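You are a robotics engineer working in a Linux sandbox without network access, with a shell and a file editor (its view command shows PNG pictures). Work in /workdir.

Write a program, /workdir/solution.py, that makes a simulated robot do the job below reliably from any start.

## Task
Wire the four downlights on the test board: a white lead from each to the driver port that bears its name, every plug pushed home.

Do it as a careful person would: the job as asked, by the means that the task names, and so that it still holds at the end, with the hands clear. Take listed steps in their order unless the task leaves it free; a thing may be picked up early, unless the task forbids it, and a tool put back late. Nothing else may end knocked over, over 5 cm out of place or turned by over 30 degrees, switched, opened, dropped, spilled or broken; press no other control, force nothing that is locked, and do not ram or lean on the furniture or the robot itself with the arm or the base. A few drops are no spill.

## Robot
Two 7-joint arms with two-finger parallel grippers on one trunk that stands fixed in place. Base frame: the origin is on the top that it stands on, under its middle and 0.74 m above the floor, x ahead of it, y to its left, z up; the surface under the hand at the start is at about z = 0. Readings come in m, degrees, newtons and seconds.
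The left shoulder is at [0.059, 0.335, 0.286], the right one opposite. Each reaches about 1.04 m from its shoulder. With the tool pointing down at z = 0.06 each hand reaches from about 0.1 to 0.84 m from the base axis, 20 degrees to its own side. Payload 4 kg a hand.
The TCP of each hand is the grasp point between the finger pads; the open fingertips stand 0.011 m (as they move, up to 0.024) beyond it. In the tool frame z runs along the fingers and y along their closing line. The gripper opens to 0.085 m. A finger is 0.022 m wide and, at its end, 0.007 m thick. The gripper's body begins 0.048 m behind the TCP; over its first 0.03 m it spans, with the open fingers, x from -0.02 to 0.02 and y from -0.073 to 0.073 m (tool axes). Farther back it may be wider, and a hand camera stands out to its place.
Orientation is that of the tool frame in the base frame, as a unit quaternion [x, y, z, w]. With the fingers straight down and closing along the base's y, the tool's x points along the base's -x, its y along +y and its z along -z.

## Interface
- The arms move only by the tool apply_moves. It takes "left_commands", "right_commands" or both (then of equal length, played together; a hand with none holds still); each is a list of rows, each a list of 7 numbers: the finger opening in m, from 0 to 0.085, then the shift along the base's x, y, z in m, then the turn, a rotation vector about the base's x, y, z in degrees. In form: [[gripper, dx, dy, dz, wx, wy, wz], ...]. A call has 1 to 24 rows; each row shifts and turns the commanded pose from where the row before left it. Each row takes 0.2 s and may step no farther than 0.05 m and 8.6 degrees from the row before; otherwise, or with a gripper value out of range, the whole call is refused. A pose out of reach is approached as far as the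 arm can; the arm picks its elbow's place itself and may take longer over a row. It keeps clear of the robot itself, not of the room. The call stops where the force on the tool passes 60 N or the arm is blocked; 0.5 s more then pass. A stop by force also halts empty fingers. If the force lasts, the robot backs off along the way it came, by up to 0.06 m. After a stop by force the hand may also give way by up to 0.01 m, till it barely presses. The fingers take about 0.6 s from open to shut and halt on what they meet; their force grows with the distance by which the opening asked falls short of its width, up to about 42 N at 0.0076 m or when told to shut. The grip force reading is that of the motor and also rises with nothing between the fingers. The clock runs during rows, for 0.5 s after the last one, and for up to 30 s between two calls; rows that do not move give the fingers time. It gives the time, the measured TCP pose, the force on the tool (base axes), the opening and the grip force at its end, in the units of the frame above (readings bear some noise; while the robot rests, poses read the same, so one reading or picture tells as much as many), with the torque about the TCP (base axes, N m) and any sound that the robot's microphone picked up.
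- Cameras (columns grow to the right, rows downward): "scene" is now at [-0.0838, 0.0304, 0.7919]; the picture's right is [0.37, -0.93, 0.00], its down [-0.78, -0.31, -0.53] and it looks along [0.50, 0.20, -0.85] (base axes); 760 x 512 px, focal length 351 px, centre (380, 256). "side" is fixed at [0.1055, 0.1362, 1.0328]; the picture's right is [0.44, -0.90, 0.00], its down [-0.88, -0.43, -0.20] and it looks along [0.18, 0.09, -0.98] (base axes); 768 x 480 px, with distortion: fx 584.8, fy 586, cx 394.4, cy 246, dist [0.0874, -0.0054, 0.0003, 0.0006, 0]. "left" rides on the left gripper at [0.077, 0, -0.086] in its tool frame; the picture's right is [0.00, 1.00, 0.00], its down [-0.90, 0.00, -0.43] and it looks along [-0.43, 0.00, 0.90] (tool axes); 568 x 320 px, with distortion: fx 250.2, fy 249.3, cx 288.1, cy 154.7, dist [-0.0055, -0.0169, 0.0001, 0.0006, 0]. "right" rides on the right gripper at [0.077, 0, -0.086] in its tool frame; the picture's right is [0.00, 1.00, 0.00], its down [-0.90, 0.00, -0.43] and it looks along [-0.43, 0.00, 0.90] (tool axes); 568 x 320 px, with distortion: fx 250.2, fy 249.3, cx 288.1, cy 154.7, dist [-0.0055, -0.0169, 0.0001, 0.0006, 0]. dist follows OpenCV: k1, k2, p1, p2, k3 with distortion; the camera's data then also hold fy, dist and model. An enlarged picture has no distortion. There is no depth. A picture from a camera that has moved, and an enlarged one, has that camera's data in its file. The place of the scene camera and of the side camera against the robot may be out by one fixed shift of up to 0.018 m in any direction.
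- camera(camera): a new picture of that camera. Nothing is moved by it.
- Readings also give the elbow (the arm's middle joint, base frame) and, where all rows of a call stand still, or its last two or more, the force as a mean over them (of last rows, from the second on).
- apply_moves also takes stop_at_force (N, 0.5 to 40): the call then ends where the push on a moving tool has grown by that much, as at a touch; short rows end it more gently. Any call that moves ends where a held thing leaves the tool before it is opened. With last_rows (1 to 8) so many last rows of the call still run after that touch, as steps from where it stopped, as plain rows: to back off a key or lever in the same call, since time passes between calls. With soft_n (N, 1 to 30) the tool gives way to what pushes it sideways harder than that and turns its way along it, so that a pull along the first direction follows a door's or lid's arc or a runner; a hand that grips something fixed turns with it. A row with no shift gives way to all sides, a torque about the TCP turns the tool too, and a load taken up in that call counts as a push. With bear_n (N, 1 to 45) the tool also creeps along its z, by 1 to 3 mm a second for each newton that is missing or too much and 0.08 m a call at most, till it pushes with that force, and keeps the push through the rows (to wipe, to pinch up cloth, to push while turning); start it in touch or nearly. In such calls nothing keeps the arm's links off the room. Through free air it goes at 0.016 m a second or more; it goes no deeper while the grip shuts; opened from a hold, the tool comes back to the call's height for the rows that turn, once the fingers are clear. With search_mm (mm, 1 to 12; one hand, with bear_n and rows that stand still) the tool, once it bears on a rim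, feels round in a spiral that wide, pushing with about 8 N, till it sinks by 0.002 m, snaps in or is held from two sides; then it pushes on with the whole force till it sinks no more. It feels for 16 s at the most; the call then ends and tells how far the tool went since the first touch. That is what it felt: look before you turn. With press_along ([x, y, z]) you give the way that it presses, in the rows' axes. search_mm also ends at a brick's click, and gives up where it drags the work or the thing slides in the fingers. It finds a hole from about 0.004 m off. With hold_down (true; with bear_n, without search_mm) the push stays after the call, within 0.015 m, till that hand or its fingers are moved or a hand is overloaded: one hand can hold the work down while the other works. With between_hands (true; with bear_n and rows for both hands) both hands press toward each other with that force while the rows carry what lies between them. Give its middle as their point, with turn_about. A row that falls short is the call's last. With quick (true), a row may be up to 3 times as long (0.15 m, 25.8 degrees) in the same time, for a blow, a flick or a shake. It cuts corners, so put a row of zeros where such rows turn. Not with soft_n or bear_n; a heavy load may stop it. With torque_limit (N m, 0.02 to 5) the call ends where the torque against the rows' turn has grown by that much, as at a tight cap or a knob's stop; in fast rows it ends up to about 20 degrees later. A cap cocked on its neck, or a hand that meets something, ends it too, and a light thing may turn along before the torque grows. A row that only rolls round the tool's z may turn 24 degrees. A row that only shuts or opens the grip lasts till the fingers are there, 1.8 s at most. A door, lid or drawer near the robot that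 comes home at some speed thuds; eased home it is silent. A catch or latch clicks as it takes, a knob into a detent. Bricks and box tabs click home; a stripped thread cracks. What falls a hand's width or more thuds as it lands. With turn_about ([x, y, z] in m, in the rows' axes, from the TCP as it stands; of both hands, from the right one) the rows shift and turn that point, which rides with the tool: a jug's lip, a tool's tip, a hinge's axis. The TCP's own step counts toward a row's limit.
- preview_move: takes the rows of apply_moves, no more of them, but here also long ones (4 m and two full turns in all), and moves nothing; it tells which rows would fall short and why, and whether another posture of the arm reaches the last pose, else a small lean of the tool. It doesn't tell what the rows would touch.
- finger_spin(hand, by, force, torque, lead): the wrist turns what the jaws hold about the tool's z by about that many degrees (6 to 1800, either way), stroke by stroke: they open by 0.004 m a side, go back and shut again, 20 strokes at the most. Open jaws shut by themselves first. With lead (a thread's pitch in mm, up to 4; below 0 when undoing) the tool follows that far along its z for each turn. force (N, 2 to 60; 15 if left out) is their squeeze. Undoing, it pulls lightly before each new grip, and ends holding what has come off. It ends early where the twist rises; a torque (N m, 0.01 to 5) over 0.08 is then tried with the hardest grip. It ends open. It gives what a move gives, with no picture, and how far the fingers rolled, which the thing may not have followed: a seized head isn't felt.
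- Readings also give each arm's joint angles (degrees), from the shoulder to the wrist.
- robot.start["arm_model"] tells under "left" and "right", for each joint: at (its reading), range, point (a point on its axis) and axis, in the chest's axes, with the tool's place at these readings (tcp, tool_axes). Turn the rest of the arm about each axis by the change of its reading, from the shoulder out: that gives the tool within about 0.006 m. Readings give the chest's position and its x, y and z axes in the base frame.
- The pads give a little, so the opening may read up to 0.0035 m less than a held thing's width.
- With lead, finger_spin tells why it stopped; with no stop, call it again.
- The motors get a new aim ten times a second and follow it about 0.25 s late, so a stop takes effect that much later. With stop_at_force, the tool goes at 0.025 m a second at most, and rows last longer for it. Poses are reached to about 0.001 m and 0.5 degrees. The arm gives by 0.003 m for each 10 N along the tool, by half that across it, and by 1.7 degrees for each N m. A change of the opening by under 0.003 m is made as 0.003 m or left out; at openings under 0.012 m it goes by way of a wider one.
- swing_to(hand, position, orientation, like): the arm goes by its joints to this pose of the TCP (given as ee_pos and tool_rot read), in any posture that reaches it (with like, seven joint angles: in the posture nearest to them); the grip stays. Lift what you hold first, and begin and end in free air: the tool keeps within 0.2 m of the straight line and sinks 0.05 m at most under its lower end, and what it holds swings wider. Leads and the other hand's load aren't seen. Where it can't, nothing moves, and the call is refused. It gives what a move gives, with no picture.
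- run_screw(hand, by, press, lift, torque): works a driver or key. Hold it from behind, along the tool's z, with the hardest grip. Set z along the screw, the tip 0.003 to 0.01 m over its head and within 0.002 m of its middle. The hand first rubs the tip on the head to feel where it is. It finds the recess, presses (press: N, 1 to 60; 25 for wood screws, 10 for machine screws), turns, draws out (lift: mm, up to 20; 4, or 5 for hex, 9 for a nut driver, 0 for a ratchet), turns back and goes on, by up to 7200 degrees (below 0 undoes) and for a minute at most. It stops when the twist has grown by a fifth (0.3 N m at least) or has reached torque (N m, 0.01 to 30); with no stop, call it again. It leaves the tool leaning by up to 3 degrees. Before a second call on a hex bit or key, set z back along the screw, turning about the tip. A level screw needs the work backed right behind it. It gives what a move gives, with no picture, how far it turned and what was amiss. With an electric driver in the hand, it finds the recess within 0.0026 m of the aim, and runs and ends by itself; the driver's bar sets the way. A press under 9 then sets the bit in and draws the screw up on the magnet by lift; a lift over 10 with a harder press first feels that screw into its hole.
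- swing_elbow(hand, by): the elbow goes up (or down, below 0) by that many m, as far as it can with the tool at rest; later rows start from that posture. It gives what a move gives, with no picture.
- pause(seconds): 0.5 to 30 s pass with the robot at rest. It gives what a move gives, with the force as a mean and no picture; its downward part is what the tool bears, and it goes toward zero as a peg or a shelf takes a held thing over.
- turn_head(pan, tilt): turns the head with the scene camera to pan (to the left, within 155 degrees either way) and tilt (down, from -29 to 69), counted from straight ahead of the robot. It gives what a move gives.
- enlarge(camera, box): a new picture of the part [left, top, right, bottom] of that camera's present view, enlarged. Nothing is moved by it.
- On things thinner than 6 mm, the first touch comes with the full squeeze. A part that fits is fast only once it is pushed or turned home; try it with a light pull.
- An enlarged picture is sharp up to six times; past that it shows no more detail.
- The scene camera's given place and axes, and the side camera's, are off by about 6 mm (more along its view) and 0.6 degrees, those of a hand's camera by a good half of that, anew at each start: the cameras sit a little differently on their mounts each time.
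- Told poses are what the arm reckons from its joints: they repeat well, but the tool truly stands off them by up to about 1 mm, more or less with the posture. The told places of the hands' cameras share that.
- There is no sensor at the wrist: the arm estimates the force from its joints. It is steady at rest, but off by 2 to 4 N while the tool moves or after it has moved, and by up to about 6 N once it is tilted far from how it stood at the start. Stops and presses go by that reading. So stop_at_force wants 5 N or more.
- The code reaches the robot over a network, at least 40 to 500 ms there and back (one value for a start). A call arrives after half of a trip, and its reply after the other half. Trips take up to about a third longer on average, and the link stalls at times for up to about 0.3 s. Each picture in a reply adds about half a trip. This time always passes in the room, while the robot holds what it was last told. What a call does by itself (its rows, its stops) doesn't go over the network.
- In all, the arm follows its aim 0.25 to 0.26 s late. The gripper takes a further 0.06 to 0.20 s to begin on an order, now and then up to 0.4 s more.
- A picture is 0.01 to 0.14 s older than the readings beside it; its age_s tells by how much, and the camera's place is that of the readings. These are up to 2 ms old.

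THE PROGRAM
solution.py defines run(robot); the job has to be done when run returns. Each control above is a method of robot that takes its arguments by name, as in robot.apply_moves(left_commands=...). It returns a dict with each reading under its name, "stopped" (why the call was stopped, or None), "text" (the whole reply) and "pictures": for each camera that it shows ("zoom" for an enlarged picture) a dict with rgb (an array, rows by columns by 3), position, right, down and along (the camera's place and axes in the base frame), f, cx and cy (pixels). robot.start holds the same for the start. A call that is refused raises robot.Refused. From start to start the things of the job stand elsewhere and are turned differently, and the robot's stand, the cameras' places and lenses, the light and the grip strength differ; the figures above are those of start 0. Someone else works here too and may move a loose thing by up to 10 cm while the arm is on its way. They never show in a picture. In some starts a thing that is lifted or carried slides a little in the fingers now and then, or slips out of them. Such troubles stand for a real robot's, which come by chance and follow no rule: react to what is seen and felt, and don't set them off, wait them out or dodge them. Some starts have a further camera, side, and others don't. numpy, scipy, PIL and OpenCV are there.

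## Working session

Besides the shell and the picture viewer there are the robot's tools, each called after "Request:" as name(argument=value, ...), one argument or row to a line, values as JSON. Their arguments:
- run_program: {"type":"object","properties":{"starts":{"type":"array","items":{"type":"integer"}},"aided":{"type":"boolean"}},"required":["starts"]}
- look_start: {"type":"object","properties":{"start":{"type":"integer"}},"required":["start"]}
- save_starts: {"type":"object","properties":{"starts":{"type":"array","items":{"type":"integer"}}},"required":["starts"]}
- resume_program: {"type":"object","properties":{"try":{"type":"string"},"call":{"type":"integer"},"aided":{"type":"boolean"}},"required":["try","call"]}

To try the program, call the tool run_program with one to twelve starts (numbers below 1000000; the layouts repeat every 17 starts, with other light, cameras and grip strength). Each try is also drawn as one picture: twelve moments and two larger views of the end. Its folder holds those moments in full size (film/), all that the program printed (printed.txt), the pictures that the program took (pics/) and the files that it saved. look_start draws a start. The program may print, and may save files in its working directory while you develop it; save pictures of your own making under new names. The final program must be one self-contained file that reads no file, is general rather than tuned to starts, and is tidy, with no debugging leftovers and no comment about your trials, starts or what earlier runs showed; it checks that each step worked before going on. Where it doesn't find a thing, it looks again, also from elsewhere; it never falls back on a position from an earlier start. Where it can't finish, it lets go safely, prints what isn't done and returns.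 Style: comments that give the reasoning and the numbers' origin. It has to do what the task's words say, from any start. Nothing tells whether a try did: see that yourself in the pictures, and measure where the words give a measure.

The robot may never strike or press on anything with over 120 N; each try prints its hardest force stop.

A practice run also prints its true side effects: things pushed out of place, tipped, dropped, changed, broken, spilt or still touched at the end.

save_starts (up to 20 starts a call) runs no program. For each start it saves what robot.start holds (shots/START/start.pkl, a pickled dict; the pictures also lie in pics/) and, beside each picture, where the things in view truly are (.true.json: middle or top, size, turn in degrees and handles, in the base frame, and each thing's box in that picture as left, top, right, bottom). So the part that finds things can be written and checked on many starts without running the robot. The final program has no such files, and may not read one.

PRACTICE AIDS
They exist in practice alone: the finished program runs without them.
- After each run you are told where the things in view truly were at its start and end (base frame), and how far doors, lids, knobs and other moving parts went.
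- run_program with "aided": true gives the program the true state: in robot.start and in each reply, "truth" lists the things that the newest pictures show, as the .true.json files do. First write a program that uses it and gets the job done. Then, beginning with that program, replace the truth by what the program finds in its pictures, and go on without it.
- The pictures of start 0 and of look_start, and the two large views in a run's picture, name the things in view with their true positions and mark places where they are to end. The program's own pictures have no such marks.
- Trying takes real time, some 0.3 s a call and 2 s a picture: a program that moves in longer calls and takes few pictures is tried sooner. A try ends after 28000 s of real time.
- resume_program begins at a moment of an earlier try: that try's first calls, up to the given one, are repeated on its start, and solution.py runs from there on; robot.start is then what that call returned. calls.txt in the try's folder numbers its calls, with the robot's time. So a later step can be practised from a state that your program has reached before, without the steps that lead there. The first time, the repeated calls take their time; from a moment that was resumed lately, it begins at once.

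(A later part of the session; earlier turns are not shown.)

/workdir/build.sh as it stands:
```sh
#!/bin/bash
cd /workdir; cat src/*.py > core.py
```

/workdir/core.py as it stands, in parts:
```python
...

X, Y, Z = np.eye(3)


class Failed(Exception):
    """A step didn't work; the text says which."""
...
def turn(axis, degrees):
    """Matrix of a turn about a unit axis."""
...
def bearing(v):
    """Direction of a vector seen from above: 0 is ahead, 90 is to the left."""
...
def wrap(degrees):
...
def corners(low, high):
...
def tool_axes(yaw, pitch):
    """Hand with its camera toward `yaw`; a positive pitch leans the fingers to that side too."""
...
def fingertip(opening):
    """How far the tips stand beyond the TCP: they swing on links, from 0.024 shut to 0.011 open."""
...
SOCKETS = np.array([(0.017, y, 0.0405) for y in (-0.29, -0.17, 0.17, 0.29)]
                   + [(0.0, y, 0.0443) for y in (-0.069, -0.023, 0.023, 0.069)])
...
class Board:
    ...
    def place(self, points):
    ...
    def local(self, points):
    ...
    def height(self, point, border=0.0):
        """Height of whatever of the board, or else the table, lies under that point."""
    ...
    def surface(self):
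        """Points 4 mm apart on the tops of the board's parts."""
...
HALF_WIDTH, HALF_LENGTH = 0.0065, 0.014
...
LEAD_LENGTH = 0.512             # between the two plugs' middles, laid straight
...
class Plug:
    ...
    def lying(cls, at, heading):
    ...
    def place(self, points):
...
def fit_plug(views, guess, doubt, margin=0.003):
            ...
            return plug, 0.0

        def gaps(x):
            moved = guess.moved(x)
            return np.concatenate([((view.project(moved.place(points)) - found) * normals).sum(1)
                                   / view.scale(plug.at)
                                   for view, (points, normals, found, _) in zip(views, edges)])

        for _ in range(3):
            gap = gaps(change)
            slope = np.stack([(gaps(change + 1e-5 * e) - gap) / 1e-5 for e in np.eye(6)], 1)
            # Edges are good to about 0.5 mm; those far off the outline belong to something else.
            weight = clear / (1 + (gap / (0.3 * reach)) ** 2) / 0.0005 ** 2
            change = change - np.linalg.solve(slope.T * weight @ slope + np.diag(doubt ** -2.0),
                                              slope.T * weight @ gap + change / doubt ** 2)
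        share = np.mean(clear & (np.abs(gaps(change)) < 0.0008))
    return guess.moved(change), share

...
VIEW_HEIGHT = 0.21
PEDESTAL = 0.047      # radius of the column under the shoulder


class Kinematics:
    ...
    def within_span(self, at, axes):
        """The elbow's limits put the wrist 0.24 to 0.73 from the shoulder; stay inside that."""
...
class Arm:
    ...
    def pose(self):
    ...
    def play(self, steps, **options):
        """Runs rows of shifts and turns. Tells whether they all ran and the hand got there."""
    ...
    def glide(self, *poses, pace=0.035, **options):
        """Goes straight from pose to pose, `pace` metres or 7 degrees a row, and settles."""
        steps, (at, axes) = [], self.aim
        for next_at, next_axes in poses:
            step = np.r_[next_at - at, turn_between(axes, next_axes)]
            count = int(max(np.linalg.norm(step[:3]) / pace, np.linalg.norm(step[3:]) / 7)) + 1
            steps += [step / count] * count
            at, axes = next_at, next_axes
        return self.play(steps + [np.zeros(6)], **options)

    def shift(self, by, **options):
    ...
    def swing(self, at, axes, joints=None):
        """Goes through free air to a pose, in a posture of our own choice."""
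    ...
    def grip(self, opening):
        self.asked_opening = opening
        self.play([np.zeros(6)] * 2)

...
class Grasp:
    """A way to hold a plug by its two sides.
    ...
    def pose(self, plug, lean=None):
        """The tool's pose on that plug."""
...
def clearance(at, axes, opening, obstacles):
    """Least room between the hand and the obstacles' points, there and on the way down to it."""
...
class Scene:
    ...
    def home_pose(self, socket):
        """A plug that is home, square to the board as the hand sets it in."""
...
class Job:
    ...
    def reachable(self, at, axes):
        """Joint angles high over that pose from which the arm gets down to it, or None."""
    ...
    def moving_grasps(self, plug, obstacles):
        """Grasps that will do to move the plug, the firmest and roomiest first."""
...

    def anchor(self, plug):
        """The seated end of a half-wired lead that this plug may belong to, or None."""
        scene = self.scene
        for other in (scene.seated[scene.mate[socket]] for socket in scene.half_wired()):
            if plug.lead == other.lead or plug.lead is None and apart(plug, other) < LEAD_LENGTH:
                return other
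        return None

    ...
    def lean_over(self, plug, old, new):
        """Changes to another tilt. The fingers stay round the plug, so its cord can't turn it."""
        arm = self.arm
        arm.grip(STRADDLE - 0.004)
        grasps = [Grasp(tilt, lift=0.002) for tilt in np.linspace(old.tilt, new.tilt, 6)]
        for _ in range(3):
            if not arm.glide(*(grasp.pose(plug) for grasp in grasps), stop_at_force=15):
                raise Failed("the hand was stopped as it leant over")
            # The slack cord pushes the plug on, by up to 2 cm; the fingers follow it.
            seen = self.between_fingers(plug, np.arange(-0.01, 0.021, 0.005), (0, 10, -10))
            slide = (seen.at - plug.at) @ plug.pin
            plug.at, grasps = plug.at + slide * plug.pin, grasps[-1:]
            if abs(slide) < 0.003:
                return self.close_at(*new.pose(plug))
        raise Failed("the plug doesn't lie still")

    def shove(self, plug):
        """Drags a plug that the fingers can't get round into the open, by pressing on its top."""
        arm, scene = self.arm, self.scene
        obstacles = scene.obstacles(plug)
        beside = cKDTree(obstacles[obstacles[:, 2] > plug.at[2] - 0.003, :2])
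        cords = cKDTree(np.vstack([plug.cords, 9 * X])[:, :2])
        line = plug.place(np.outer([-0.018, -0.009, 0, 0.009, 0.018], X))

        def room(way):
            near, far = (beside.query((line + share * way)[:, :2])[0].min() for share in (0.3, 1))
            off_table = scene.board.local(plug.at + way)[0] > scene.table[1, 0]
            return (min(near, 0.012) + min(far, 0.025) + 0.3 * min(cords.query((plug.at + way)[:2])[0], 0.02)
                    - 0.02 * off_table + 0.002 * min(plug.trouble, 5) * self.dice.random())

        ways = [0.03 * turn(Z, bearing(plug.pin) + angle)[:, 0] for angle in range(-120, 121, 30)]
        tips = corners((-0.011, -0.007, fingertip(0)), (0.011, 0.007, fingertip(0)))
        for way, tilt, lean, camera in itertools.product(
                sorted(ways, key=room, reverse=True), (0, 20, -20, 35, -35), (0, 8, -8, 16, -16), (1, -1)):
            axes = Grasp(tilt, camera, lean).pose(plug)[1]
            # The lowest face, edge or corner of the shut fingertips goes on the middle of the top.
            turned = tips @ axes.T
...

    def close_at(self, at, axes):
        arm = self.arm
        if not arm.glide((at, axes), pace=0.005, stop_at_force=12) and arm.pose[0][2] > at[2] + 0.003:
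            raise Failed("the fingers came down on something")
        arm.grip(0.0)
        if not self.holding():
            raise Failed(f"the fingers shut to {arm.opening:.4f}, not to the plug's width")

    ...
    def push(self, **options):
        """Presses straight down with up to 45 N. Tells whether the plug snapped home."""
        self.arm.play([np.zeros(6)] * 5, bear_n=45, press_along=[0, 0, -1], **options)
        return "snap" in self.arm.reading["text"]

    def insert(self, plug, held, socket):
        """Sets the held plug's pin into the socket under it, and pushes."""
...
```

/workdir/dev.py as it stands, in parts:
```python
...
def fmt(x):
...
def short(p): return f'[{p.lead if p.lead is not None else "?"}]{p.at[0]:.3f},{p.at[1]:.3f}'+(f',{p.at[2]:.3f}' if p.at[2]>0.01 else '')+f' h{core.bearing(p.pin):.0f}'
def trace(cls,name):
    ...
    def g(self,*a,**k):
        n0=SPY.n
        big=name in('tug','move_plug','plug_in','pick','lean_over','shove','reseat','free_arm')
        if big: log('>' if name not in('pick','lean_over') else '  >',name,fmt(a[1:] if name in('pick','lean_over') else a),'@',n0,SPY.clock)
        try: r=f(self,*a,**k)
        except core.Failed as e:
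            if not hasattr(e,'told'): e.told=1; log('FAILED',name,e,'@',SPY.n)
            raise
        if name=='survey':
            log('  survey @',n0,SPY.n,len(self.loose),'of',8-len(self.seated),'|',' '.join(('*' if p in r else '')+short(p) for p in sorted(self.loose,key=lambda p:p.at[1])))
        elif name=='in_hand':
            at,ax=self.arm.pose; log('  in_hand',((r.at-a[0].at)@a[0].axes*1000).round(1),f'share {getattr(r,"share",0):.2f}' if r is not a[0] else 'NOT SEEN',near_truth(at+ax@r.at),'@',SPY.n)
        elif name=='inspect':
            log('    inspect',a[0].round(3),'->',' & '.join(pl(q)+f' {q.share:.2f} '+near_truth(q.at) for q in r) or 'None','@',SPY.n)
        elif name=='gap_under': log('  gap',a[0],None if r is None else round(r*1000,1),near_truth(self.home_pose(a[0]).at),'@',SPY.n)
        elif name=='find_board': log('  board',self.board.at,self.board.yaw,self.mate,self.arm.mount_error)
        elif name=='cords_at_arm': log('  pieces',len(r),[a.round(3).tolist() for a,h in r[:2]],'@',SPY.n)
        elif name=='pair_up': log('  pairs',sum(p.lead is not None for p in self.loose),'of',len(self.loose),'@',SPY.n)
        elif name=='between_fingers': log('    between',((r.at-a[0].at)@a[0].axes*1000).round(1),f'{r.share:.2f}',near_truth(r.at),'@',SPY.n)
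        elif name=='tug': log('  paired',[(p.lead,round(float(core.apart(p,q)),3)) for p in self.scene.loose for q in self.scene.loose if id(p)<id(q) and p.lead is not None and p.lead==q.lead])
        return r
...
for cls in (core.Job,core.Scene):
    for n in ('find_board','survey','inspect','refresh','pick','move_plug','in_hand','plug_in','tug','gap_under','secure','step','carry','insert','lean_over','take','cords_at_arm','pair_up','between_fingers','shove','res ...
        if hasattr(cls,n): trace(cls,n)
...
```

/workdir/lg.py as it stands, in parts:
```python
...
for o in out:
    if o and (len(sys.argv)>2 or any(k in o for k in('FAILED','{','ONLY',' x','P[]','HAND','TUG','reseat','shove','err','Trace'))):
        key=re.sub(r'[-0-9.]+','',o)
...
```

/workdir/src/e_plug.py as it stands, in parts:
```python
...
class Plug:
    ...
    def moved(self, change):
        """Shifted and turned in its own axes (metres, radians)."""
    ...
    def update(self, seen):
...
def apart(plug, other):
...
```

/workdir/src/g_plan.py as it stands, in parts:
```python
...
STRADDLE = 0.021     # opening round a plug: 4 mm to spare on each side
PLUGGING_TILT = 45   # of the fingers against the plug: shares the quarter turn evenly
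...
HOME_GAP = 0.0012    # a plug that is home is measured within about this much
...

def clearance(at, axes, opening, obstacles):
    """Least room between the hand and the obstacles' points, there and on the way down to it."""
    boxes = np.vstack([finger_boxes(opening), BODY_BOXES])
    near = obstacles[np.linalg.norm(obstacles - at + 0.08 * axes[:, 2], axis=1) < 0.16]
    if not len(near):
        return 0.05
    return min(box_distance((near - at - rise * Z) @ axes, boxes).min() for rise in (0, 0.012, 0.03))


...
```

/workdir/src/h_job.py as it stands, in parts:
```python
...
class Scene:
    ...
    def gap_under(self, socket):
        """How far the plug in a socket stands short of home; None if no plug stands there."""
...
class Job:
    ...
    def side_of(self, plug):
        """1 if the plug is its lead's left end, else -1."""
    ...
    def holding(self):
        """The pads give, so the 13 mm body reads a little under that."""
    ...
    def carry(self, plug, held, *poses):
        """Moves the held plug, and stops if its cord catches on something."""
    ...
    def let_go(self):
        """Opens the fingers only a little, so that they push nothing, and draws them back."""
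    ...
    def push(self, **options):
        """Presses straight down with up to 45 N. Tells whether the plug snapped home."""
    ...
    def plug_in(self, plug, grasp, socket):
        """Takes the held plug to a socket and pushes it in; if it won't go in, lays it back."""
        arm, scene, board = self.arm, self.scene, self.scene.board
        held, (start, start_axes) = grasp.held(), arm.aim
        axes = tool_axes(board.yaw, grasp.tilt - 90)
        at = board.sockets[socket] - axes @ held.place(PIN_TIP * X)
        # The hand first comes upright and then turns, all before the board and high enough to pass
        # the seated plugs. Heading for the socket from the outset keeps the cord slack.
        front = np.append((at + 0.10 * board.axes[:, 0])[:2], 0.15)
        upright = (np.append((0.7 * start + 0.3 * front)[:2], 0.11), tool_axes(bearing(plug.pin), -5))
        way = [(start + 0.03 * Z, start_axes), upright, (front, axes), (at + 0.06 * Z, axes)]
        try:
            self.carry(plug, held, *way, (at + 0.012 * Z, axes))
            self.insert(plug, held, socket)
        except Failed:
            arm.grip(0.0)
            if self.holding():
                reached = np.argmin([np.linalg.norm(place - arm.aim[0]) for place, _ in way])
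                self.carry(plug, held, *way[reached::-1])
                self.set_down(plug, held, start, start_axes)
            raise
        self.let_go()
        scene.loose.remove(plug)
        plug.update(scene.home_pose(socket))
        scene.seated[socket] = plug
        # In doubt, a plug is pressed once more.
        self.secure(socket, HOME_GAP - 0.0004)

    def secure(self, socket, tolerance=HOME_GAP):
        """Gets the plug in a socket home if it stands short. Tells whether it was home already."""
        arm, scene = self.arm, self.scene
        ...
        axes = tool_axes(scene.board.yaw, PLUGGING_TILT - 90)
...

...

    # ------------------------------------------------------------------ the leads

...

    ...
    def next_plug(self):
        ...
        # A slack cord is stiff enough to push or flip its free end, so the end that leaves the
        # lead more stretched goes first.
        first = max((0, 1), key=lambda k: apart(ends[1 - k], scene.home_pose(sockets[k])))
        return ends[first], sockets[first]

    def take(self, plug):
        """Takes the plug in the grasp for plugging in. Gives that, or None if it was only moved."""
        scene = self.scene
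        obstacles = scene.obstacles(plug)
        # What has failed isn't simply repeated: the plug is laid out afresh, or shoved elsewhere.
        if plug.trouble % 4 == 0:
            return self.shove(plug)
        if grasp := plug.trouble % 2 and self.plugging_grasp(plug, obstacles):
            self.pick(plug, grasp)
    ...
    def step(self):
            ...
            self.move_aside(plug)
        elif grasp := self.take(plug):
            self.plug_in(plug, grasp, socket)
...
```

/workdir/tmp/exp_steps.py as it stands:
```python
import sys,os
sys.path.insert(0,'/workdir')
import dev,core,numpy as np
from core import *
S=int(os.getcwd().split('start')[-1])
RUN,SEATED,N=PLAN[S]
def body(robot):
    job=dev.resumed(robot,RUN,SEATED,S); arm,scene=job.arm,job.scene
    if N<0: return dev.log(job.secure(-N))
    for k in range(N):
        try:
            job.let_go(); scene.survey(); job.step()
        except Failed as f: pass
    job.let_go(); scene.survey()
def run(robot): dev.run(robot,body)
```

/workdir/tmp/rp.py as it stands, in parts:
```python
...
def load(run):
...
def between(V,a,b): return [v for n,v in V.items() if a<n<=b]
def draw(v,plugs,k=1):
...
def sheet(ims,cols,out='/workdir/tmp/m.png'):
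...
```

```bash
cd /workdir && python - <<'E'
s=open('src/h_job.py').read()
a=s.index('    def shove'); b=s.index('    def close_at')
s=s[:a]+'''    def shove(self, plug):
        """Drags a plug that the fingers can't get round into the open, by pressing on its top."""
        arm = self.arm
        at, axes, way = self.pressing_pose(plug)
        arm.swing(np.append(at[:2], VIEW_HEIGHT), axes, self.reachable(at, axes))
        arm.grip(0.0)
        arm.glide((at + 0.03 * Z, axes))
        arm.glide((at - 0.002 * Z, axes), pace=0.004, stop_at_force=6)
        arm.play([STILL] * 2 + [np.r_[way / 10, 0, 0, 0]] * 10, bear_n=8, press_along=[0, 0, -1])
        arm.shift(0.03 * Z)
        plug.at = plug.at + way

'''+s[b:]
s=s.replace('''    def anchor(self, plug):''','''    def open_ways(self, plug, obstacles):
        """Ways 3 cm long over the table, first those that take the plug farthest from things."""
        scene = self.scene
        beside = cKDTree(obstacles[obstacles[:, 2] > plug.at[2] - 0.003, :2])
        cords = cKDTree(np.vstack([plug.cords, FAR_OFF])[:, :2])
        line = plug.place(np.outer([-0.018, -0.009, 0, 0.009, 0.018], X))

        def room(way):
            near, far = (beside.query((line + share * way)[:, :2])[0].min() for share in (0.3, 1))
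            from_cords = cords.query((plug.at + way)[:2])[0]
            off_table = scene.board.local(plug.at + way)[0] > scene.table[1, 0]
            return (min(near, 0.012) + min(far, 0.025) + 0.3 * min(from_cords, 0.02)
                    - 0.02 * off_table + 0.002 * min(plug.trouble, 5) * self.dice.random())

        ways = [0.03 * turn(Z, bearing(plug.pin) + angle)[:, 0] for angle in range(-120, 121, 30)]
        return sorted(ways, key=room, reverse=True)

    def pressing_pose(self, plug):
        """A pose with the shut fingertips on the plug's top, and the way to drag it from there."""
        obstacles = self.scene.obstacles(plug)
        tips = corners((-0.011, -0.007, fingertip(0)), (0.011, 0.007, fingertip(0)))
        across = np.cross(Z, plug.pin)
        # Close beside something, the fingers cover only part of the top, or lean away.
        dodges = [(aside, 0) for aside in (0, 0.004, -0.004, 0.007, -0.007)]
        dodges += [(0, lean) for lean in (8, -8, 16, -16)]
        for way, (aside, lean), tilt, roll in itertools.product(
                self.open_ways(plug, obstacles), dodges, (0, 20, -20, 33, -33), (0, 180, 90, -90)):
            axes = Grasp(tilt, 1, lean).pose(plug)[1] @ turn(Z, roll)
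            # What touches is the tips' lowest face, edge or corner.
            turned = tips @ axes.T
            touch = turned[turned[:, 2] < turned[:, 2].min() + 0.001].mean(0)
            at = plug.at + HALF_WIDTH * Z + aside * across - touch
            if (abs(wrap(bearing(axes[:, 0]) - self.scene.board.yaw)) < 135
                    and self.arm.kinematics.within_span(at, axes)
                    and all(clearance(at + s * way, axes, 0, obstacles) > 0.001 for s in (0, 0.5, 1))
                    and all(self.reachable(at + s * way, axes) is not None for s in (0, 1))):
                return at, axes, way
        raise Failed("there is no room to get at the plug")

    def anchor(self, plug):''')
s=s.replace('''        for _ in range(3):
            if not arm.glide(*(grasp.pose(plug) for grasp in grasps), stop_at_force=15):''','''        for _ in range(6):
            if not arm.glide(*(grasp.pose(plug) for grasp in grasps), stop_at_force=15):''')
s=s.replace('''            # The slack cord pushes the plug on, by up to 2 cm; the fingers follow it.''','''            # A slack cord pushes the plug on, by up to 2 cm at a time; the fingers follow it.''')
s=s.replace("if abs(slide) < 0.003:","if abs(slide) < 0.005:")
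s=s.replace("9 * X])","FAR_OFF])")
s=s.replace("[np.zeros(6)] * 5","[STILL] * 5")
open('src/h_job.py','w').write(s)
s=open('src/a_head.py').read()
s=s.replace("X, Y, Z = np.eye(3)\n","X, Y, Z = np.eye(3)\nFAR_OFF = 9 * X  # added to a cloud of points so that there is always a nearest one\n")
open('src/a_head.py','w').write(s)
s=open('src/f_arm.py').read()
s=s.replace("PEDESTAL = 0.047      # radius of the column under the shoulder\n","PEDESTAL = 0.047      # radius of the column under the shoulder\nSTILL = np.zeros(6)   # a row that doesn't move\n")
s=s.replace("steps + [np.zeros(6)]","steps + [STILL]").replace("self.play([np.zeros(6)] * 2)","self.play([STILL] * 2)")
open('src/f_arm.py','w').write(s)
E
./build.sh; cat > tmp/cov.py <<'E'
import sys,time,pickle; sys.path.insert(0,'/workdir')
from core import *
class R: pass
r=R(); r.start=pickle.load(open('/workdir/shots/0/start.pkl','rb'))
job=Job(r); sc=job.scene; sc.board=b=Board(0.213,0.26,0,0); sc.board_surface=b.surface()
for k in range(8): sc.seated[k]=sc.home_pose(k)
def test(a):
    x,y,z,h=a
    p=Plug.lying(b.place([x,y,z]),h); sc.loose=[p]
    if next(job.moving_grasps(p,sc.obstacles(p)),None): return 'G'
    try: job.pressing_pose(p); return 's'
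    except Failed: return '.'
from multiprocessing import Pool
ys=np.arange(-0.34,0.341,0.02)
with Pool(2) as P:
  for x,z,h in ((0.0595,0.0065,90),(0.0645,0.0065,90),(0.070,0.0065,90),(0.077,0.0065,90),(0.077,0.0065,180),(0.04,0.0185,90),(0.02,0.0185,0),(-0.02,0.0185,0),(-0.05,0.0185,0)):
    t=time.time()
    cells=[(x,y,z,h) for y in ys]
    ok=[z<0.01 or all(b.height(Plug.lying(b.place(c[:3]),h).place(q))<0.013 for q in corners((-0.02,-0.006,0),(0.02,0.006,0))) for c in cells]
    res=iter(P.map(test,[c for c,o in zip(cells,ok) if o]))
    print(f'{x:7.4f} {h:4d} ',''.join(next(res) if o else ' ' for o in ok),round(time.time()-t),flush=True)
E
python tmp/cov.py
```

```text
 0.0595   90  GsssssssssssssssssssssssssssssssssG 20
 0.0645   90  GsssssssssssssssssssssssssssssssssG 17
 0.0700   90  GsssssssssssssssssssssssssssssssssG 16
 0.0770   90  GGGGGGGGGGGGGGGGGGGGGGGGGGGGGGGGGGG 3
 0.0770  180  GGGGGGGGGGGGGGGGGGGGGGGGGGGGGGGGGGG 1
 0.0400   90  G    G     G                G     G 0
 0.0200    0  s    ss    s          ss    ss    s 5
-0.0200    0  s    ss    s          ss    ss    s 8
-0.0500    0  s    ss    s          ss    ss    s 12
```

```bash
cd /workdir && sed -i 's/ahead-of-nothing//' dev.py && (echo "PLAN={55:('028_start55',[7,1,2,4,0,6,3],4),52:('028_start52',[1,5],3)}"; sed 's/job.let_go(); scene.survey(); job.step()/job.let_go(); scene.survey(); len(scene.seated)<8 and job.step()/' tmp/exp_steps.py) > solution.py; python lg.py 028_start52 0 150; grep -n "board" runs/028_start52/log.txt | head -2
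```

```text
 |S44 *[?]0.292,-0.031 h-92 *[?]0.379,0.008 h-93 *[?]0.346,0.053 h-88 *[?]0.405,0.136 h-118 *[?]0.312,0.480 h88 *[?]0.403,0.516 h96 *[?]0.324,0.564 h92 *[?]0.370,0.617 h83
 mv (0.292,-0.031 h-92) (0.313,-0.014 h-90) @74 t0 c1 {79 stopped in row 5: FORCE z 0.0297} <FAILED close_at the fingers came down on something @ 79> |S13
 mv (0.292,-0.031 h-92) (0.313,-0.014 h-90) @99 t0 c1 f-0.008 LEAN IN (0.313,-0.016 h-90) 1 @113 {118 went: [0.0, 0.0013, -0.0029] z 0.0739} snap gap-0.3 |S16 *[5]0.311,0.492 h82
 mv (0.310,0.493 h82) (0.363,0.386 h90) @147 t0 c1 l-8
14:  board [ 0.2127  0.2608 -0.0001] -0.00262174539796974 {0: 6, 1: 7, 2: 4, 3: 5, 6: 0, 7: 1, 4: 2, 5: 3} [-0.0002  0.0002  0.     -0.004  -0.0001  0.0059]
```

Request:
resume_program(
  try="028_start55",
  call=394,
  aided=true,
)

```text
start 55: the program ran to its end; ended at 824 s after 133 calls; force stops 1, the hardest at 60 N; side effects: none; picture: runs/030_start55/film.png
truly, at the start (base frame, m): light lead middle [0.418, 0.263, 0.003]; lead plug middle [0.41, 0.008, 0.007], turned 87.0 degrees; lead plug middle [0.424, 0.519, 0.007], turned -59.0 degrees; light lead middle [0.401, 0.172, 0.003]; lead plug middle [0.42, -0.082, 0.007], turned -59.0 degrees; lead plug middle [0.368, 0.425, 0.007], turned 98.0 degrees; light lead middle [0.363, 0.257, 0.003]; lead plug middle [0.342, 0.002, 0.007], turned -54.0 degrees; lead plug middle [0.383, 0.511, 0.007], turned 153.0 degrees; light lead middle [0.306, 0.156, 0.003]; lead plug middle [0.293, -0.099, 0.007], turned 58.0 degrees; lead plug middle [0.319, 0.412, 0.007], turned 132.0 degrees
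truly, at the end (base frame, m): light lead middle [0.257, 0.345, 0.047]; lead plug middle [0.279, 0.098, 0.007], turned 171.0 degrees; lead plug middle [0.23, 0.55, 0.054], turned 2.0 degrees; light lead middle [0.242, 0.127, 0.058]; lead plug middle [0.23, -0.029, 0.055], turned 176.0 degrees; lead plug middle [0.213, 0.283, 0.059], turned 1.0 degrees; light lead middle [0.269, 0.296, 0.071]; lead plug middle [0.213, 0.191, 0.058], turned 178.0 degrees; lead plug middle [0.23, 0.429, 0.055], turned 3.0 degrees; light lead middle [0.15, 0.185, 0.123]; lead plug middle [0.23, 0.09, 0.055], turned 179.0 degrees; lead plug middle [0.213, 0.329, 0.059], turned 0.0 degrees; drain trap middle [0.305, -0.405, 0.029], turned 0.0 degrees; electrical tape roll middle [-0.11, 0.06, 0.01], turned 90.0 degrees
```

```bash
cd /workdir && python lg.py 030_start55 0; grep -n -A12 "^> shove" runs/030_start55/log.txt | cut -c1-260 | head -70
```

```text
 |S16 *[?]0.277,0.102,0.010 h-89
 mv (0.276,0.102 h-90 p-8) (0.352,0.165 h-90) @21 shove (0.276,0.102 h-90 p-8) @21 |S16 *[103]0.278,0.099 h-99
 mv (0.278,0.099 h-99) (0.352,0.165 h-90) @50 shove (0.278,0.099 h-99) @50 |S16 *[103]0.278,0.099 h-100
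 mv (0.278,0.099 h-100) (0.352,0.165 h-90) @79 shove (0.278,0.099 h-100) @79 {83 stopped in row 10: FORCE z 0.0371} |S16 *[103]0.280,0.094 h-96
 shove (0.280,0.094 h-96 p12) @108 {113 stopped in row 6: the force on the tool passed its limit at 60 N (the readings are from after the stop) z 0.0371} |S16 *[103]0.278,0.097 h-99 <real 183 calls 133>
18:> shove [(0.2764 0.1022 0.0093 h-90 p-8.3 r7)] @ 21 673.0
19-      # 22 676.5 swing 0  [0.2761, 0.1061, 0.2107] F [-2.7, -0.8, -2.1] o 0.0853 q [54, 12, 4, 113, 5, 62, -54]
20-      # 23 678.1 apply 2  [0.276, 0.1061, 0.2106] F [-2.7, -0.8, -2.0] o 0.0 q [54, 12, 4, 113, 5, 62, -54]
21-      # 24 679.9 apply 6  [0.2765, 0.1053, 0.0701] F [-0.6, -0.5, -0.2] o 0.0 q [54, 28, 4, 124, 6, 34, -56]
22-      # 25 682.3 apply 9 {'stop_at_force': 6} [0.2768, 0.1051, 0.0394] F [0.9, -0.9, 1.9] o 0.0 q [54, 33, 4, 125, 6, 28, -57]
23-      # 26 685.3 apply 12 {'bear_n': 8, 'press_along': [0, 0, -1]} [0.305, 0.1051, 0.0372] F [-5.8, -2.1, 6.1] o 0.0 q [50, 35, 4, 122, 7, 30, -53]
24-      # 27 686.3 apply 2  [0.3066, 0.1051, 0.0648] F [-0.4, -1.7, -1.9] o 0.0 q [50, 31, 4, 121, 6, 35, -53]
25-      # 28 687.5 apply 2  [0.3065, 0.1051, 0.0647] F [-0.4, -1.7, -1.8] o 0.0249 q [50, 31, 4, 121, 6, 35, -53]
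26-      # 29 688.8 apply 4  [0.3068, 0.0989, 0.1045] F [-1.3, -1.1, -3.8] o 0.0249 q [50, 26, 3, 118, 6, 42, -52]
27-      # 30 690.8 apply 6  [0.3067, 0.0996, 0.2468] F [-0.4, -3.9, -2.9] o 0.0249 q [50, 12, 2, 105, 5, 69, -50]
28-      # 31 692.8 apply 7  [0.4124, -0.1405, 0.2665] F [0.2, -1.5, -3.5] o 0.0853 q [51, 44, 0, 49, -4, 90, -51]
29-      # 33 694.7 apply 5  [0.4128, 0.0196, 0.2666] F [0.2, -1.7, -3.2] o 0.0853 q [39, 27, 0, 80, -3, 78, -38]
30-      # 35 696.6 apply 5  [0.4126, 0.1798, 0.267] F [1.2, -5.6, -1.0] o 0.0853 q [24, 16, 3, 96, -3, 73, -20]
--
43:> shove [(0.2779 0.0986 0.0080 h-99 p3.5 r-0)] @ 50 711.3
44-      # 51 714.0 swing 0  [0.2778, 0.0995, 0.2103] F [-3.2, -1.6, -1.9] o 0.0853 q [43, 7, -1, 119, -3, 52, -32]
45-      # 52 715.8 apply 2  [0.2777, 0.0992, 0.2103] F [-2.5, -1.2, -2.4] o 0.0 q [43, 7, -1, 119, -3, 52, -33]
46-      # 53 717.6 apply 6  [0.2778, 0.1005, 0.0681] F [0.3, -1.7, -1.2] o 0.0 q [40, 26, -5, 131, -2, 21, -33]
47-      # 54 720.2 apply 10 {'stop_at_force': 6} [0.2778, 0.1006, 0.0369] F [0.0, -1.3, 2.5] o 0.0 q [40, 31, -4, 132, -2, 15, -33]
48-      # 55 723.2 apply 12 {'bear_n': 8, 'press_along': [0, 0, -1]} [0.3056, 0.1103, 0.0371] F [-6.3, -6.6, 7.3] o 0.0 q [34, 32, -6, 130, -1, 17, -29]
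49-      # 56 724.2 apply 2  [0.3067, 0.1118, 0.0638] F [-1.9, -0.4, -3.1] o 0.0 q [34, 28, -6, 129, -1, 22, -29]
50-      # 57 725.4 apply 2  [0.3059, 0.1115, 0.0636] F [-1.3, -0.3, -3.0] o 0.0249 q [34, 27, -6, 129, -1, 22, -29]
51-      # 58 726.8 apply 4  [0.3071, 0.1135, 0.1035] F [-1.1, -3.4, -1.7] o 0.0249 q [33, 21, -6, 127, -1, 30, -29]
52-      # 59 728.6 apply 6  [0.3068, 0.1143, 0.2473] F [0.8, -1.3, -2.6] o 0.0249 q [32, 6, -7, 112, -3, 60, -28]
53-      # 60 730.6 apply 7  [0.4128, -0.1398, 0.2679] F [-0.9, -2.4, -0.6] o 0.0853 q [48, 44, -7, 49, 0, 90, -53]
54-      # 62 732.5 apply 5  [0.413, 0.0208, 0.2678] F [-1.8, -2.9, -3.4] o 0.0853 q [35, 27, -7, 79, 0, 78, -41]
55-      # 64 734.4 apply 5  [0.4129, 0.1809, 0.2677] F [-2.3, -2.4, -4.1] o 0.0853 q [18, 16, -4, 95, -1, 73, -21]
--
68:> shove [(0.2781 0.0990 0.0069 h-100 p4.9 r-0)] @ 79 750.8
69-      # 80 753.8 swing 0  [0.2768, 0.0934, 0.21] F [-2.3, -2.3, -1.7] o 0.0853 q [35, 8, -10, 119, -4, 52, -31]
70-      # 81 755.4 apply 2  [0.2766, 0.0934, 0.2099] F [-2.2, -2.4, -1.5] o 0.0 q [35, 8, -10, 119, -4, 51, -31]
71-      # 82 757.2 apply 6  [0.2771, 0.0952, 0.0683] F [-1.4, -2.9, -1.5] o 0.0 q [38, 26, -6, 131, -4, 21, -30]
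72-      # 83 760.0 apply 10 {'stop_at_force': 6} [0.2776, 0.095, 0.0371] F [-0.4, -2.9, 1.7] o 0.0 q [38, 31, -6, 132, -4, 14, -29] stopped in row 10 (left hand): the force on the tool changed by as much as was asked; the commanded pose now lies on the row's 
73-    ! # 83 stopped in row 10: the force on the tool changed by as much as was asked; the commanded pose now lies on the row's line, as far along as the tool got z 0.0371
74-      # 84 763.0 apply 12 {'bear_n': 8, 'press_along': [0, 0, -1]} [0.2989, 0.0784, 0.0375] F [-5.8, 5.4, 10.7] o 0.0 q [38, 33, -6, 127, -4, 18, -29]
75-      # 85 764.0 apply 2  [0.3008, 0.0768, 0.0639] F [0.3, -2.4, -5.5] o 0.0 q [38, 29, -6, 126, -4, 23, -29]
76-      # 86 765.4 apply 2  [0.3008, 0.0768, 0.0638] F [0.4, -2.4, -5.7] o 0.0249 q [38, 29, -6, 126, -4, 23, -29]
77-      # 87 767.1 apply 4  [0.3009, 0.0795, 0.1041] F [-1.7, -1.3, -3.7] o 0.0249 q [37, 23, -6, 124, -4, 31, -29]
78-      # 88 768.8 apply 6  [0.3013, 0.0793, 0.2472] F [-1.3, -0.7, -1.6] o 0.0249 q [36, 8, -6, 110, -4, 60, -30]
79-      # 89 771.0 apply 7  [0.4123, -0.1395, 0.2668] F [-0.1, -0.2, -2.4] o 0.0853 q [49, 44, -4, 49, -1, 90, -53]
80-      # 91 772.7 apply 5  [0.4124, 0.0209, 0.2672] F [-0.3, -1.3, -3.0] o 0.0853 q [36, 27, -4, 80, -1, 78, -40]
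--
93:> shove [(0.2802 0.0944 0.0088 h-96 p11.7 r-1)] @ 108 790.4
94-      # 109 792.7 swing 0  [0.2806, 0.0919, 0.2097] F [-2.3, -1.4, -2.0] o 0.0853 q [24, 6, -15, 122, -11, 47, -25]
95-      # 110 794.3 apply 2  [0.2806, 0.0918, 0.2097] F [-2.4, -1.4, -2.2] o 0.0 q [24, 6, -15, 122, -11, 46, -25]
96-      # 111 795.9 apply 5  [0.2795, 0.0925, 0.0707] F [-0.2, -1.9, -1.8] o 0.0 q [25, 26, -16, 134, -12, 15, -21]
97-      # 112 798.4 apply 9 {'stop_at_force': 6} [0.2801, 0.0925, 0.0381] F [-2.8, -2.4, -1.7] o 0.0 q [25, 32, -16, 136, -12, 7, -20]
98-      # 113 800.0 apply 12 {'bear_n': 8, 'press_along': [0, 0, -1]} [0.2809, 0.0904, 0.0371] F [-0.2, -2.3, -1.0] o 0.0 q [26, 32, -16, 135, -12, 7, -20] stopped in row 6 (left hand): the force on the tool passed its limit at 60 N (the readings are from aft
99-    ! # 113 stopped in row 6: the force on the tool passed its limit at 60 N (the readings are from after the stop) z 0.0371
100-      # 114 801.0 apply 2  [0.2805, 0.0907, 0.0675] F [-1.5, 0.2, -2.4] o 0.0 q [26, 27, -15, 134, -12, 14, -21]
101-      # 115 802.2 apply 2  [0.2806, 0.0907, 0.0674] F [-2.3, -0.5, -2.2] o 0.0249 q [25, 27, -16, 134, -13, 14, -21]
102-      # 116 803.6 apply 4  [0.2824, 0.0984, 0.1059] F [-0.9, -3.1, -6.1] o 0.0249 q [23, 20, -16, 132, -13, 23, -20]
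103-      # 117 805.5 apply 6  [0.2818, 0.0986, 0.2504] F [-2.0, -1.3, -4.3] o 0.0249 q [21, 2, -16, 117, -12, 56, -24]
104-      # 118 808.3 apply 7  [0.4127, -0.1403, 0.2705] F [-0.6, -3.1, -2.2] o 0.0853 q [46, 45, -13, 48, 5, 92, -56]
105-      # 120 810.9 apply 5  [0.4118, 0.0199, 0.2703] F [-2.0, -0.8, -4.4] o 0.0853 q [31, 27, -14, 78, 3, 79, -44]
```

```bash
cd /workdir && cat > tmp/v1.py <<'E'
import sys; sys.path.insert(0,'/workdir/tmp')
from rp import *
V,b=load('030_start55')
vs=between(V,117,133)
print([v.n for v in vs], b.at,b.yaw)
sheet([draw(v,[]) for v in (vs[1],vs[2],vs[3],vs[-1])],2)
E
python tmp/v1.py
```

```text
[119, 121, 123, 125, 127, 129, 131, 133] [0.2122 0.2597 0.0002] 0.06278217656790741
```

View /workdir/tmp/m.png

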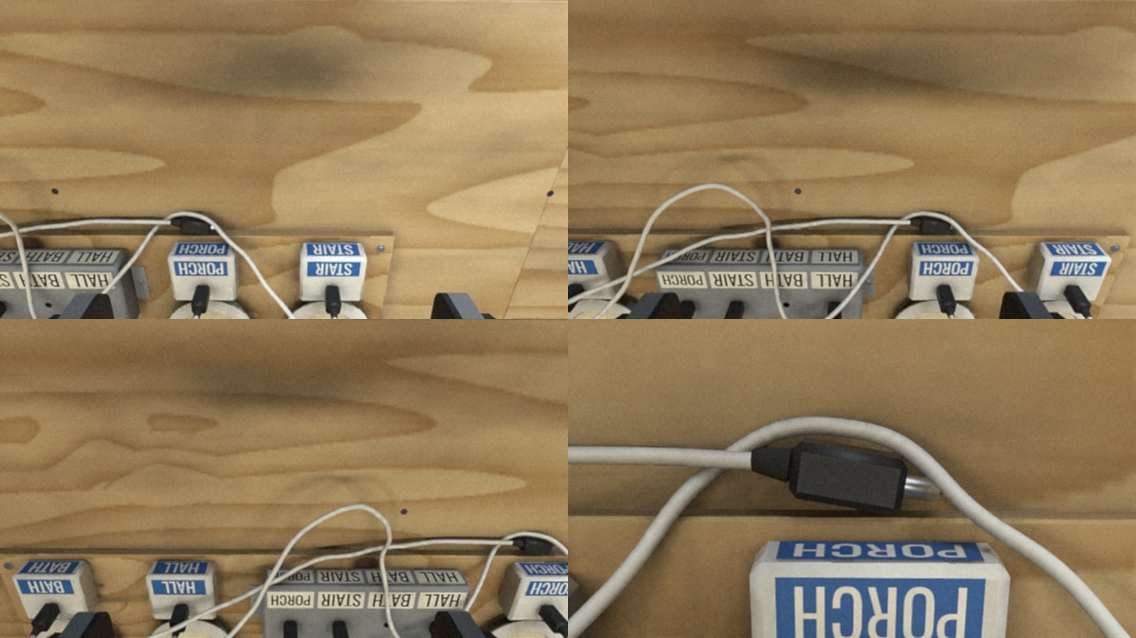

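```bash
cd /workdir && python - <<'E'
s=open('src/h_job.py').read()
a=s.index('    def secure'); b=s.index('    # ------------------------------------------------------------------ the leads')
s=s[:a]+'''    def regrasp(self, socket, gap):
        """Takes hold of a plug that stands `gap` over home. Tells whether that worked."""
        arm = self.arm
        axes = tool_axes(self.scene.board.yaw, HIGH_GRASP.tilt - 90)
        at = self.scene.home_pose(socket).at + gap * Z - axes @ HIGH_GRASP.held().at
        back = at - 0.05 * axes[:, 2]
        arm.asked_opening = STRADDLE + 0.004
        if not (arm.glide((np.append(back[:2], VIEW_HEIGHT), axes), (back, axes))
                and arm.glide((at, axes), pace=0.01, stop_at_force=12)):
            return False
        arm.grip(0.0)
        return self.holding()

    def reseat(self, socket, detour):
        """Pulls the regrasped plug out, takes it toward that pose, and puts it in anew."""
        arm, plug, held = self.arm, self.scene.seated[socket], HIGH_GRASP.held()
        at, axes = arm.aim
        over = (at + 0.07 * Z, axes)
        try:
            arm.shift(0.025 * Z, pace=0.004)
            # The detour ends early where the cord holds the hand back.
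            arm.glide(over, detour, pace=0.02, stop_at_force=12)
            self.carry(plug, held, over, (at + 0.022 * Z, axes))
            self.insert(plug, held, socket)
        finally:
            plug.update(self.scene.home_pose(socket))

    def secure(self, socket, tolerance=HOME_GAP):
        """Gets the plug in a socket home if it stands short. Tells whether it was home already."""
        scene = self.scene
        side = np.sign(SOCKETS[scene.mate[socket], 1] - SOCKETS[socket, 1])
        for tries in range(8):
            self.let_go()
            gap = scene.gap_under(socket)
            if gap is None:
                scene.loose.append(scene.seated.pop(socket))
                raise Failed("the plug doesn't stand in its socket")
            if gap < (HOME_GAP if tries else tolerance):
                return tries == 0
            if not self.regrasp(socket, gap):
                continue
            if tries % 2 == 0:
                self.push()
            else:
                # Where pushing doesn't help, a cord is caught under the plug's edge. A cord keeps
                # some of each bend, so after a detour it lies another way.
                at, axes = self.arm.aim
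                out, aside = self.dice.uniform(0, 0.08), self.dice.uniform(0.03, 0.10)
                self.reseat(socket, (at + scene.board.axes @ [out, side * aside, 0.15], axes))
        raise Failed("a plug won't go home")

    def haul(self, plug, socket):
        """Draws a plug that is hemmed in 9 cm toward the open, by its other end in that socket."""
        board = self.scene.board
        away = turn(Z, board.yaw - 65 * self.side_of(plug))[:, 0]
        target = np.append((plug.at + (LEAD_LENGTH + 0.09) * away)[:2], 0.17)
        if self.regrasp(socket, 0):
            self.reseat(socket, (target, tool_axes(board.yaw, 0)))
        self.secure(socket)

'''+s[b:]
s=s.replace('''        self.let_go()
        scene.loose.remove(plug)
''','''        scene.loose.remove(plug)
''')
s=s.replace('''    def take(self, plug):
        """Takes the plug in the grasp for plugging in. Gives that, or None if it was only moved."""
        scene = self.scene
        obstacles = scene.obstacles(plug)
        # What has failed isn't simply repeated: the plug is laid out afresh, or shoved elsewhere.
        if plug.trouble % 4 == 0:
            return self.shove(plug)
''','''    def take(self, plug, socket):
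        """Takes the plug in the grasp for plugging in. Gives that, or None if it was only moved."""
        scene = self.scene
        obstacles = scene.obstacles(plug)
        # What has failed isn't simply repeated: the plug is laid out afresh, or dragged elsewhere.
        if plug.trouble % 4 == 0:
            other = scene.mate[socket]
            return self.haul(plug, other) if other in scene.seated else self.shove(plug)
''')
s=s.replace("self.take(plug):","self.take(plug, socket):")
s=s.replace('''        # lead more stretched goes first.
        first = max((0, 1), key=lambda k: apart(ends[1 - k], scene.home_pose(sockets[k])))
''','''        # lead more stretched goes first, unless it keeps giving trouble.
        first = max((0, 1), key=lambda k: (-(ends[k].trouble // 4),
                                           apart(ends[1 - k], scene.home_pose(sockets[k]))))
''')
s=s.replace('''        arm.play([STILL] * 2 + [np.r_[way / 10, 0, 0, 0]] * 10, bear_n=8, press_along=[0, 0, -1])
''','''        arm.play([STILL] * 2 + [np.r_[way / 10, 0, 0, 0]] * 10, bear_n=8, press_along=[0, 0, -1],
                 stop_at_force=18)
''')
open('src/h_job.py','w').write(s)
s=open('src/g_plan.py').read()
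s=s.replace('''def clearance(''','''# For a seated plug: the fingertips stay 1 cm over the socket, clear of cords that lie beside it.
HIGH_GRASP = Grasp(PLUGGING_TILT, forward=-0.004, lift=-0.008)


def clearance(''')
open('src/g_plan.py','w').write(s)
s=open('dev.py').read()
s=s.replace("'shove','reseat','free_arm')\n        if big","'shove','reseat','free_arm','haul')\n        if big").replace("'free_arm','close_at')","'free_arm','close_at','haul')")
s=s.replace("fmt(a[1:] if name in('pick','lean_over') else a)","fmt(a[1:] if name in('pick','lean_over') else a[:1] if name=='reseat' else [] if name=='free_arm' else a)")
open('dev.py','w').write(s)
E
./build.sh; sed -i "s/'reseat','shove'/'reseat','haul','shove'/" lg.py; sed -i 's/job.let_go(); scene.survey(); job.step()/job.let_go(); scene.survey(); len(scene.seated)<8 and job.step()/' tmp/exp_steps.py;  (echo "PLAN={55:('028_start55',[7,1,2,4,0,6,3],7),52:('028_start52',[1],3)}"; cat tmp/exp_steps.py) > solution.py
```

```text
(no output)
```

Request:
resume_program(
  try="028_start55",
  call=394,
  aided=true,
)

```text
start 55: the program ran to its end; ended at 975 s after 205 calls; force stops 1, the hardest at 60 N; side effects: none; picture: runs/031_start55/film.png
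truly, at the start (base frame, m): light lead middle [0.418, 0.263, 0.003]; lead plug middle [0.41, 0.008, 0.007], turned 87.0 degrees; lead plug middle [0.424, 0.519, 0.007], turned -59.0 degrees; light lead middle [0.401, 0.172, 0.003]; lead plug middle [0.42, -0.082, 0.007], turned -59.0 degrees; lead plug middle [0.368, 0.425, 0.007], turned 98.0 degrees; light lead middle [0.363, 0.257, 0.003]; lead plug middle [0.342, 0.002, 0.007], turned -54.0 degrees; lead plug middle [0.383, 0.511, 0.007], turned 153.0 degrees; light lead middle [0.306, 0.156, 0.003]; lead plug middle [0.293, -0.099, 0.007], turned 58.0 degrees; lead plug middle [0.319, 0.412, 0.007], turned 132.0 degrees
truly, at the end (base frame, m): light lead middle [0.227, 0.373, 0.08]; lead plug middle [0.214, 0.237, 0.059], turned -92.0 degrees; lead plug middle [0.23, 0.55, 0.054], turned 0.0 degrees; light lead middle [0.253, 0.143, 0.058]; lead plug middle [0.23, -0.029, 0.055], turned 176.0 degrees; lead plug middle [0.213, 0.283, 0.058], turned 1.0 degrees; light lead middle [0.269, 0.295, 0.055]; lead plug middle [0.213, 0.192, 0.058], turned 178.0 degrees; lead plug middle [0.23, 0.43, 0.055], turned 3.0 degrees; light lead middle [0.15, 0.185, 0.123]; lead plug middle [0.23, 0.09, 0.055], turned 179.0 degrees; lead plug middle [0.213, 0.329, 0.059], turned 0.0 degrees; drain trap middle [0.305, -0.405, 0.029], turned 0.0 degrees
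```

```bash
cd /workdir && python lg.py 031_start55 0; grep -n -B6 -A3 "60 N" runs/031_start55/log.txt | cut -c1-300 | head -30;  grep -A22 "^> haul" runs/031_start55/log.txt | cut -c1-230
```

```text
 |S16 *[?]0.277,0.102,0.010 h-89
 mv (0.277,0.102,0.010 h-89 p-7) (0.352,0.165 h-90) @21 shove (0.277,0.102,0.010 h-89 p-7) @21 |S16 *[103]0.278,0.099 h-99
 mv (0.278,0.099 h-99) (0.352,0.165 h-90) @50 shove (0.278,0.099 h-99) @50 |S16 *[103]0.278,0.096 h-99
 mv (0.278,0.096 h-100 p6) (0.352,0.165 h-90) @79 shove (0.278,0.096 h-100 p6) @79 {84 stopped in row 9: the force on the tool passed its limit at 60 N (the readings are from after the stop) z 0.0375} |S16 *[103]0.279,0.097 h-98
 haul (0.279,0.097,0.010 h-99 p9) 3 @108 reseat 3 @111 {112 pop z 0.1007} snap gap-1.0 |S16 *[103]0.269,0.201,0.024 h-107
 mv (0.269,0.201,0.024 h-107) (0.342,0.205 h-90) @146 shove (0.269,0.201,0.024 h-107) @146 |S16 *[103]0.304,0.162 h-121
 mv (0.304,0.162 h-121) (0.352,0.165 h-90) @175 t20 c1 LEAN btw6.4 IN (0.352,0.158 h-90) 5 @191 snap HAND [-6.3 -1.2 0.1] true-est [-0.7 0.3 -5.4] tilt 2 @ 197 gap-0.1 |S0 |S0 <real 506 calls 205>
67-> move_plug [(0.2784 0.0962 0.0084 h-100 p6.0 r4) (0.3523 0.1649 0.0067 h-90 p0.0 r0)] @ 79 751.0
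68-> shove [(0.2784 0.0962 0.0084 h-100 p6.0 r4)] @ 79 751.0
69-      # 80 754.0 swing 0  [0.2774, 0.0919, 0.2098] F [-2.1, -1.5, -3.8] o 0.0853 q [36, 7, -8, 119, -5, 51, -30]
70-      # 81 755.6 apply 2  [0.2772, 0.0919, 0.2098] F [-2.1, -1.5, -3.9] o 0.0 q [36, 7, -8, 119, -5, 50, -30]
71-      # 82 757.4 apply 6  [0.2778, 0.0911, 0.0698] F [-0.1, -1.1, -1.8] o 0.0 q [37, 26, -8, 131, -5, 20, -29]
72-      # 83 760.0 apply 10 {'stop_at_force': 6} [0.2779, 0.0917, 0.0373] F [-1.0, -3.6, -0.9] o 0.0 q [37, 31, -8, 133, -5, 13, -29]
73:      # 84 762.4 apply 12 {'bear_n': 8, 'press_along': [0, 0, -1], 'stop_at_force': 18} [0.2902, 0.0893, 0.0375] F [-1.7, -1.8, -2.2] o 0.0 q [35, 32, -8, 130, -5, 15, -27] stopped in row 9 (left hand): the force on the tool passed its limit at 60 N (the readings are from after the stop); the com
74:    ! # 84 stopped in row 9: the force on the tool passed its limit at 60 N (the readings are from after the stop) z 0.0375
75-      # 85 763.4 apply 2  [0.2905, 0.0898, 0.067] F [-0.8, -2.2, -1.9] o 0.0 q [35, 27, -8, 129, -5, 22, -28]
76-      # 86 764.7 apply 2  [0.2905, 0.0898, 0.067] F [-1.0, -2.1, -1.9] o 0.0249 q [35, 27, -8, 129, -5, 22, -28]
77-      # 87 766.1 apply 4  [0.2921, 0.0941, 0.1071] F [-0.1, -1.0, -2.9] o 0.0249 q [34, 21, -8, 127, -5, 30, -27]
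> haul [(0.2786 0.0969 0.0097 h-99 p8.7 r-0) 3] @ 108 789.3
      # 109 793.7 apply 17  [0.2766, 0.5501, 0.1114] F [-0.8, -1.3, -4.4] o 0.0252 q [-15, 46, 19, 98, 10, 76, 28]
      # 110 797.2 apply 6 {'stop_at_force': 12} [0.2419, 0.551, 0.076] F [-1.9, -2.1, -4.4] o 0.0252 q [-16, 48, 19, 105, 10, 67, 27]
      # 111 798.4 apply 2  [0.2416, 0.5505, 0.076] F [-1.7, -4.4, -3.4] o 0.0133 q [-16, 48, 19, 105, 10, 67, 27]
> reseat [3] @ 111 798.4
      # 112 800.6 apply 8  [0.241, 0.551, 0.1007] F [-0.4, -0.9, -3.0] o 0.0133 q [-16, 45, 20, 105, 11, 70, 28] heard: pop
    ! # 112 heard: pop z 0.1007
      # 113 815.5 apply 20 {'stop_at_force': 12} [0.5341, 0.6438, 0.1696] F [-2.0, -2.2, -3.7] o 0.0128 q [-27, 41, 12, 72, -8, 67, 40]
      # 114 830.5 apply 20 {'stop_at_force': 15} [0.2414, 0.5511, 0.0975] F [0.2, -1.4, -1.2] o 0.0133 q [-16, 45, 20, 105, 10, 70, 28]
  in_hand [ 1.8  0.7 -0.6] share 0.00 true-est [-0.7 -0.8  0.3] tilt 4 @ 115
      # 116 832.4 apply 4 {'stop_at_force': 10} [0.2416, 0.5505, 0.0904] F [0.3, -3.2, -0.2] o 0.0133 q [-16, 46, 20, 105, 10, 69, 28]
      # 117 837.2 apply 5 {'bear_n': 45, 'press_along': [0, 0, -1], 'search_mm': 5} [0.243, 0.5502, 0.0755] F [-1.6, -2.9, -1.3] o 0.0133 q [-16, 51, 20, 102, 10, 71, 27] the left tool went since the first touch: [0.0019, -0.0001,
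    ! # 117 went: [0.0019, -0.0001, -0.0083] heard: snap stopped in row 5: sank z 0.0755
  in_hand [-0.4 -0.1 -0. ] share 0.00 true-est [-0.6 -0.6  0.1] tilt 1 @ 118
      # 119 839.0 apply 5 {'bear_n': 45, 'press_along': [0, 0, -1]} [0.2433, 0.5504, 0.0746] F [-0.6, -5.9, 43.8] o 0.0133 q [-15, 53, 20, 101, 10, 73, 26]
      # 120 841.2 apply 2  [0.2434, 0.5504, 0.0746] F [-1.0, -3.1, -2.5] o 0.0249 q [-15, 52, 20, 101, 10, 73, 26]
      # 121 842.6 apply 4  [0.2735, 0.5503, 0.0838] F [-2.8, -1.9, -3.8] o 0.0249 q [-15, 52, 19, 96, 9, 77, 26]
      # 122 844.4 apply 6  [0.2735, 0.5504, 0.25] F [0.0, -3.1, -4.4] o 0.0249 q [-14, 36, 21, 90, 14, 98, 32]
      # 123 847.5 apply 9  [0.2974, 0.6314, 0.2094] F [-0.2, -2.4, -3.8] o 0.0853 q [-34, 38, 30, 82, -12, 92, 16]
      # 125 850.1 apply 9  [0.3362, 0.5499, 0.2093] F [-1.0, 0.7, -2.2] o 0.0853 q [-14, 30, 20, 93, 5, 82, 33]
  gap 3 -1.0 true-est [ 1.1  0.3 -0.7] tilt 0 @ 126
      # 127 852.0 apply 5  [0.412, 0.6602, 0.27] F [0.5, -2.9, -1.8] o 0.0853 q [-30, 28, 19, 77, -5, 79, 48]
      # 129 853.8 apply 5  [0.4121, 0.4997, 0.2697] F [-0.4, -0.5, -2.4] o 0.0853 q [-13, 17, 15, 94, -2, 74, 28]
```

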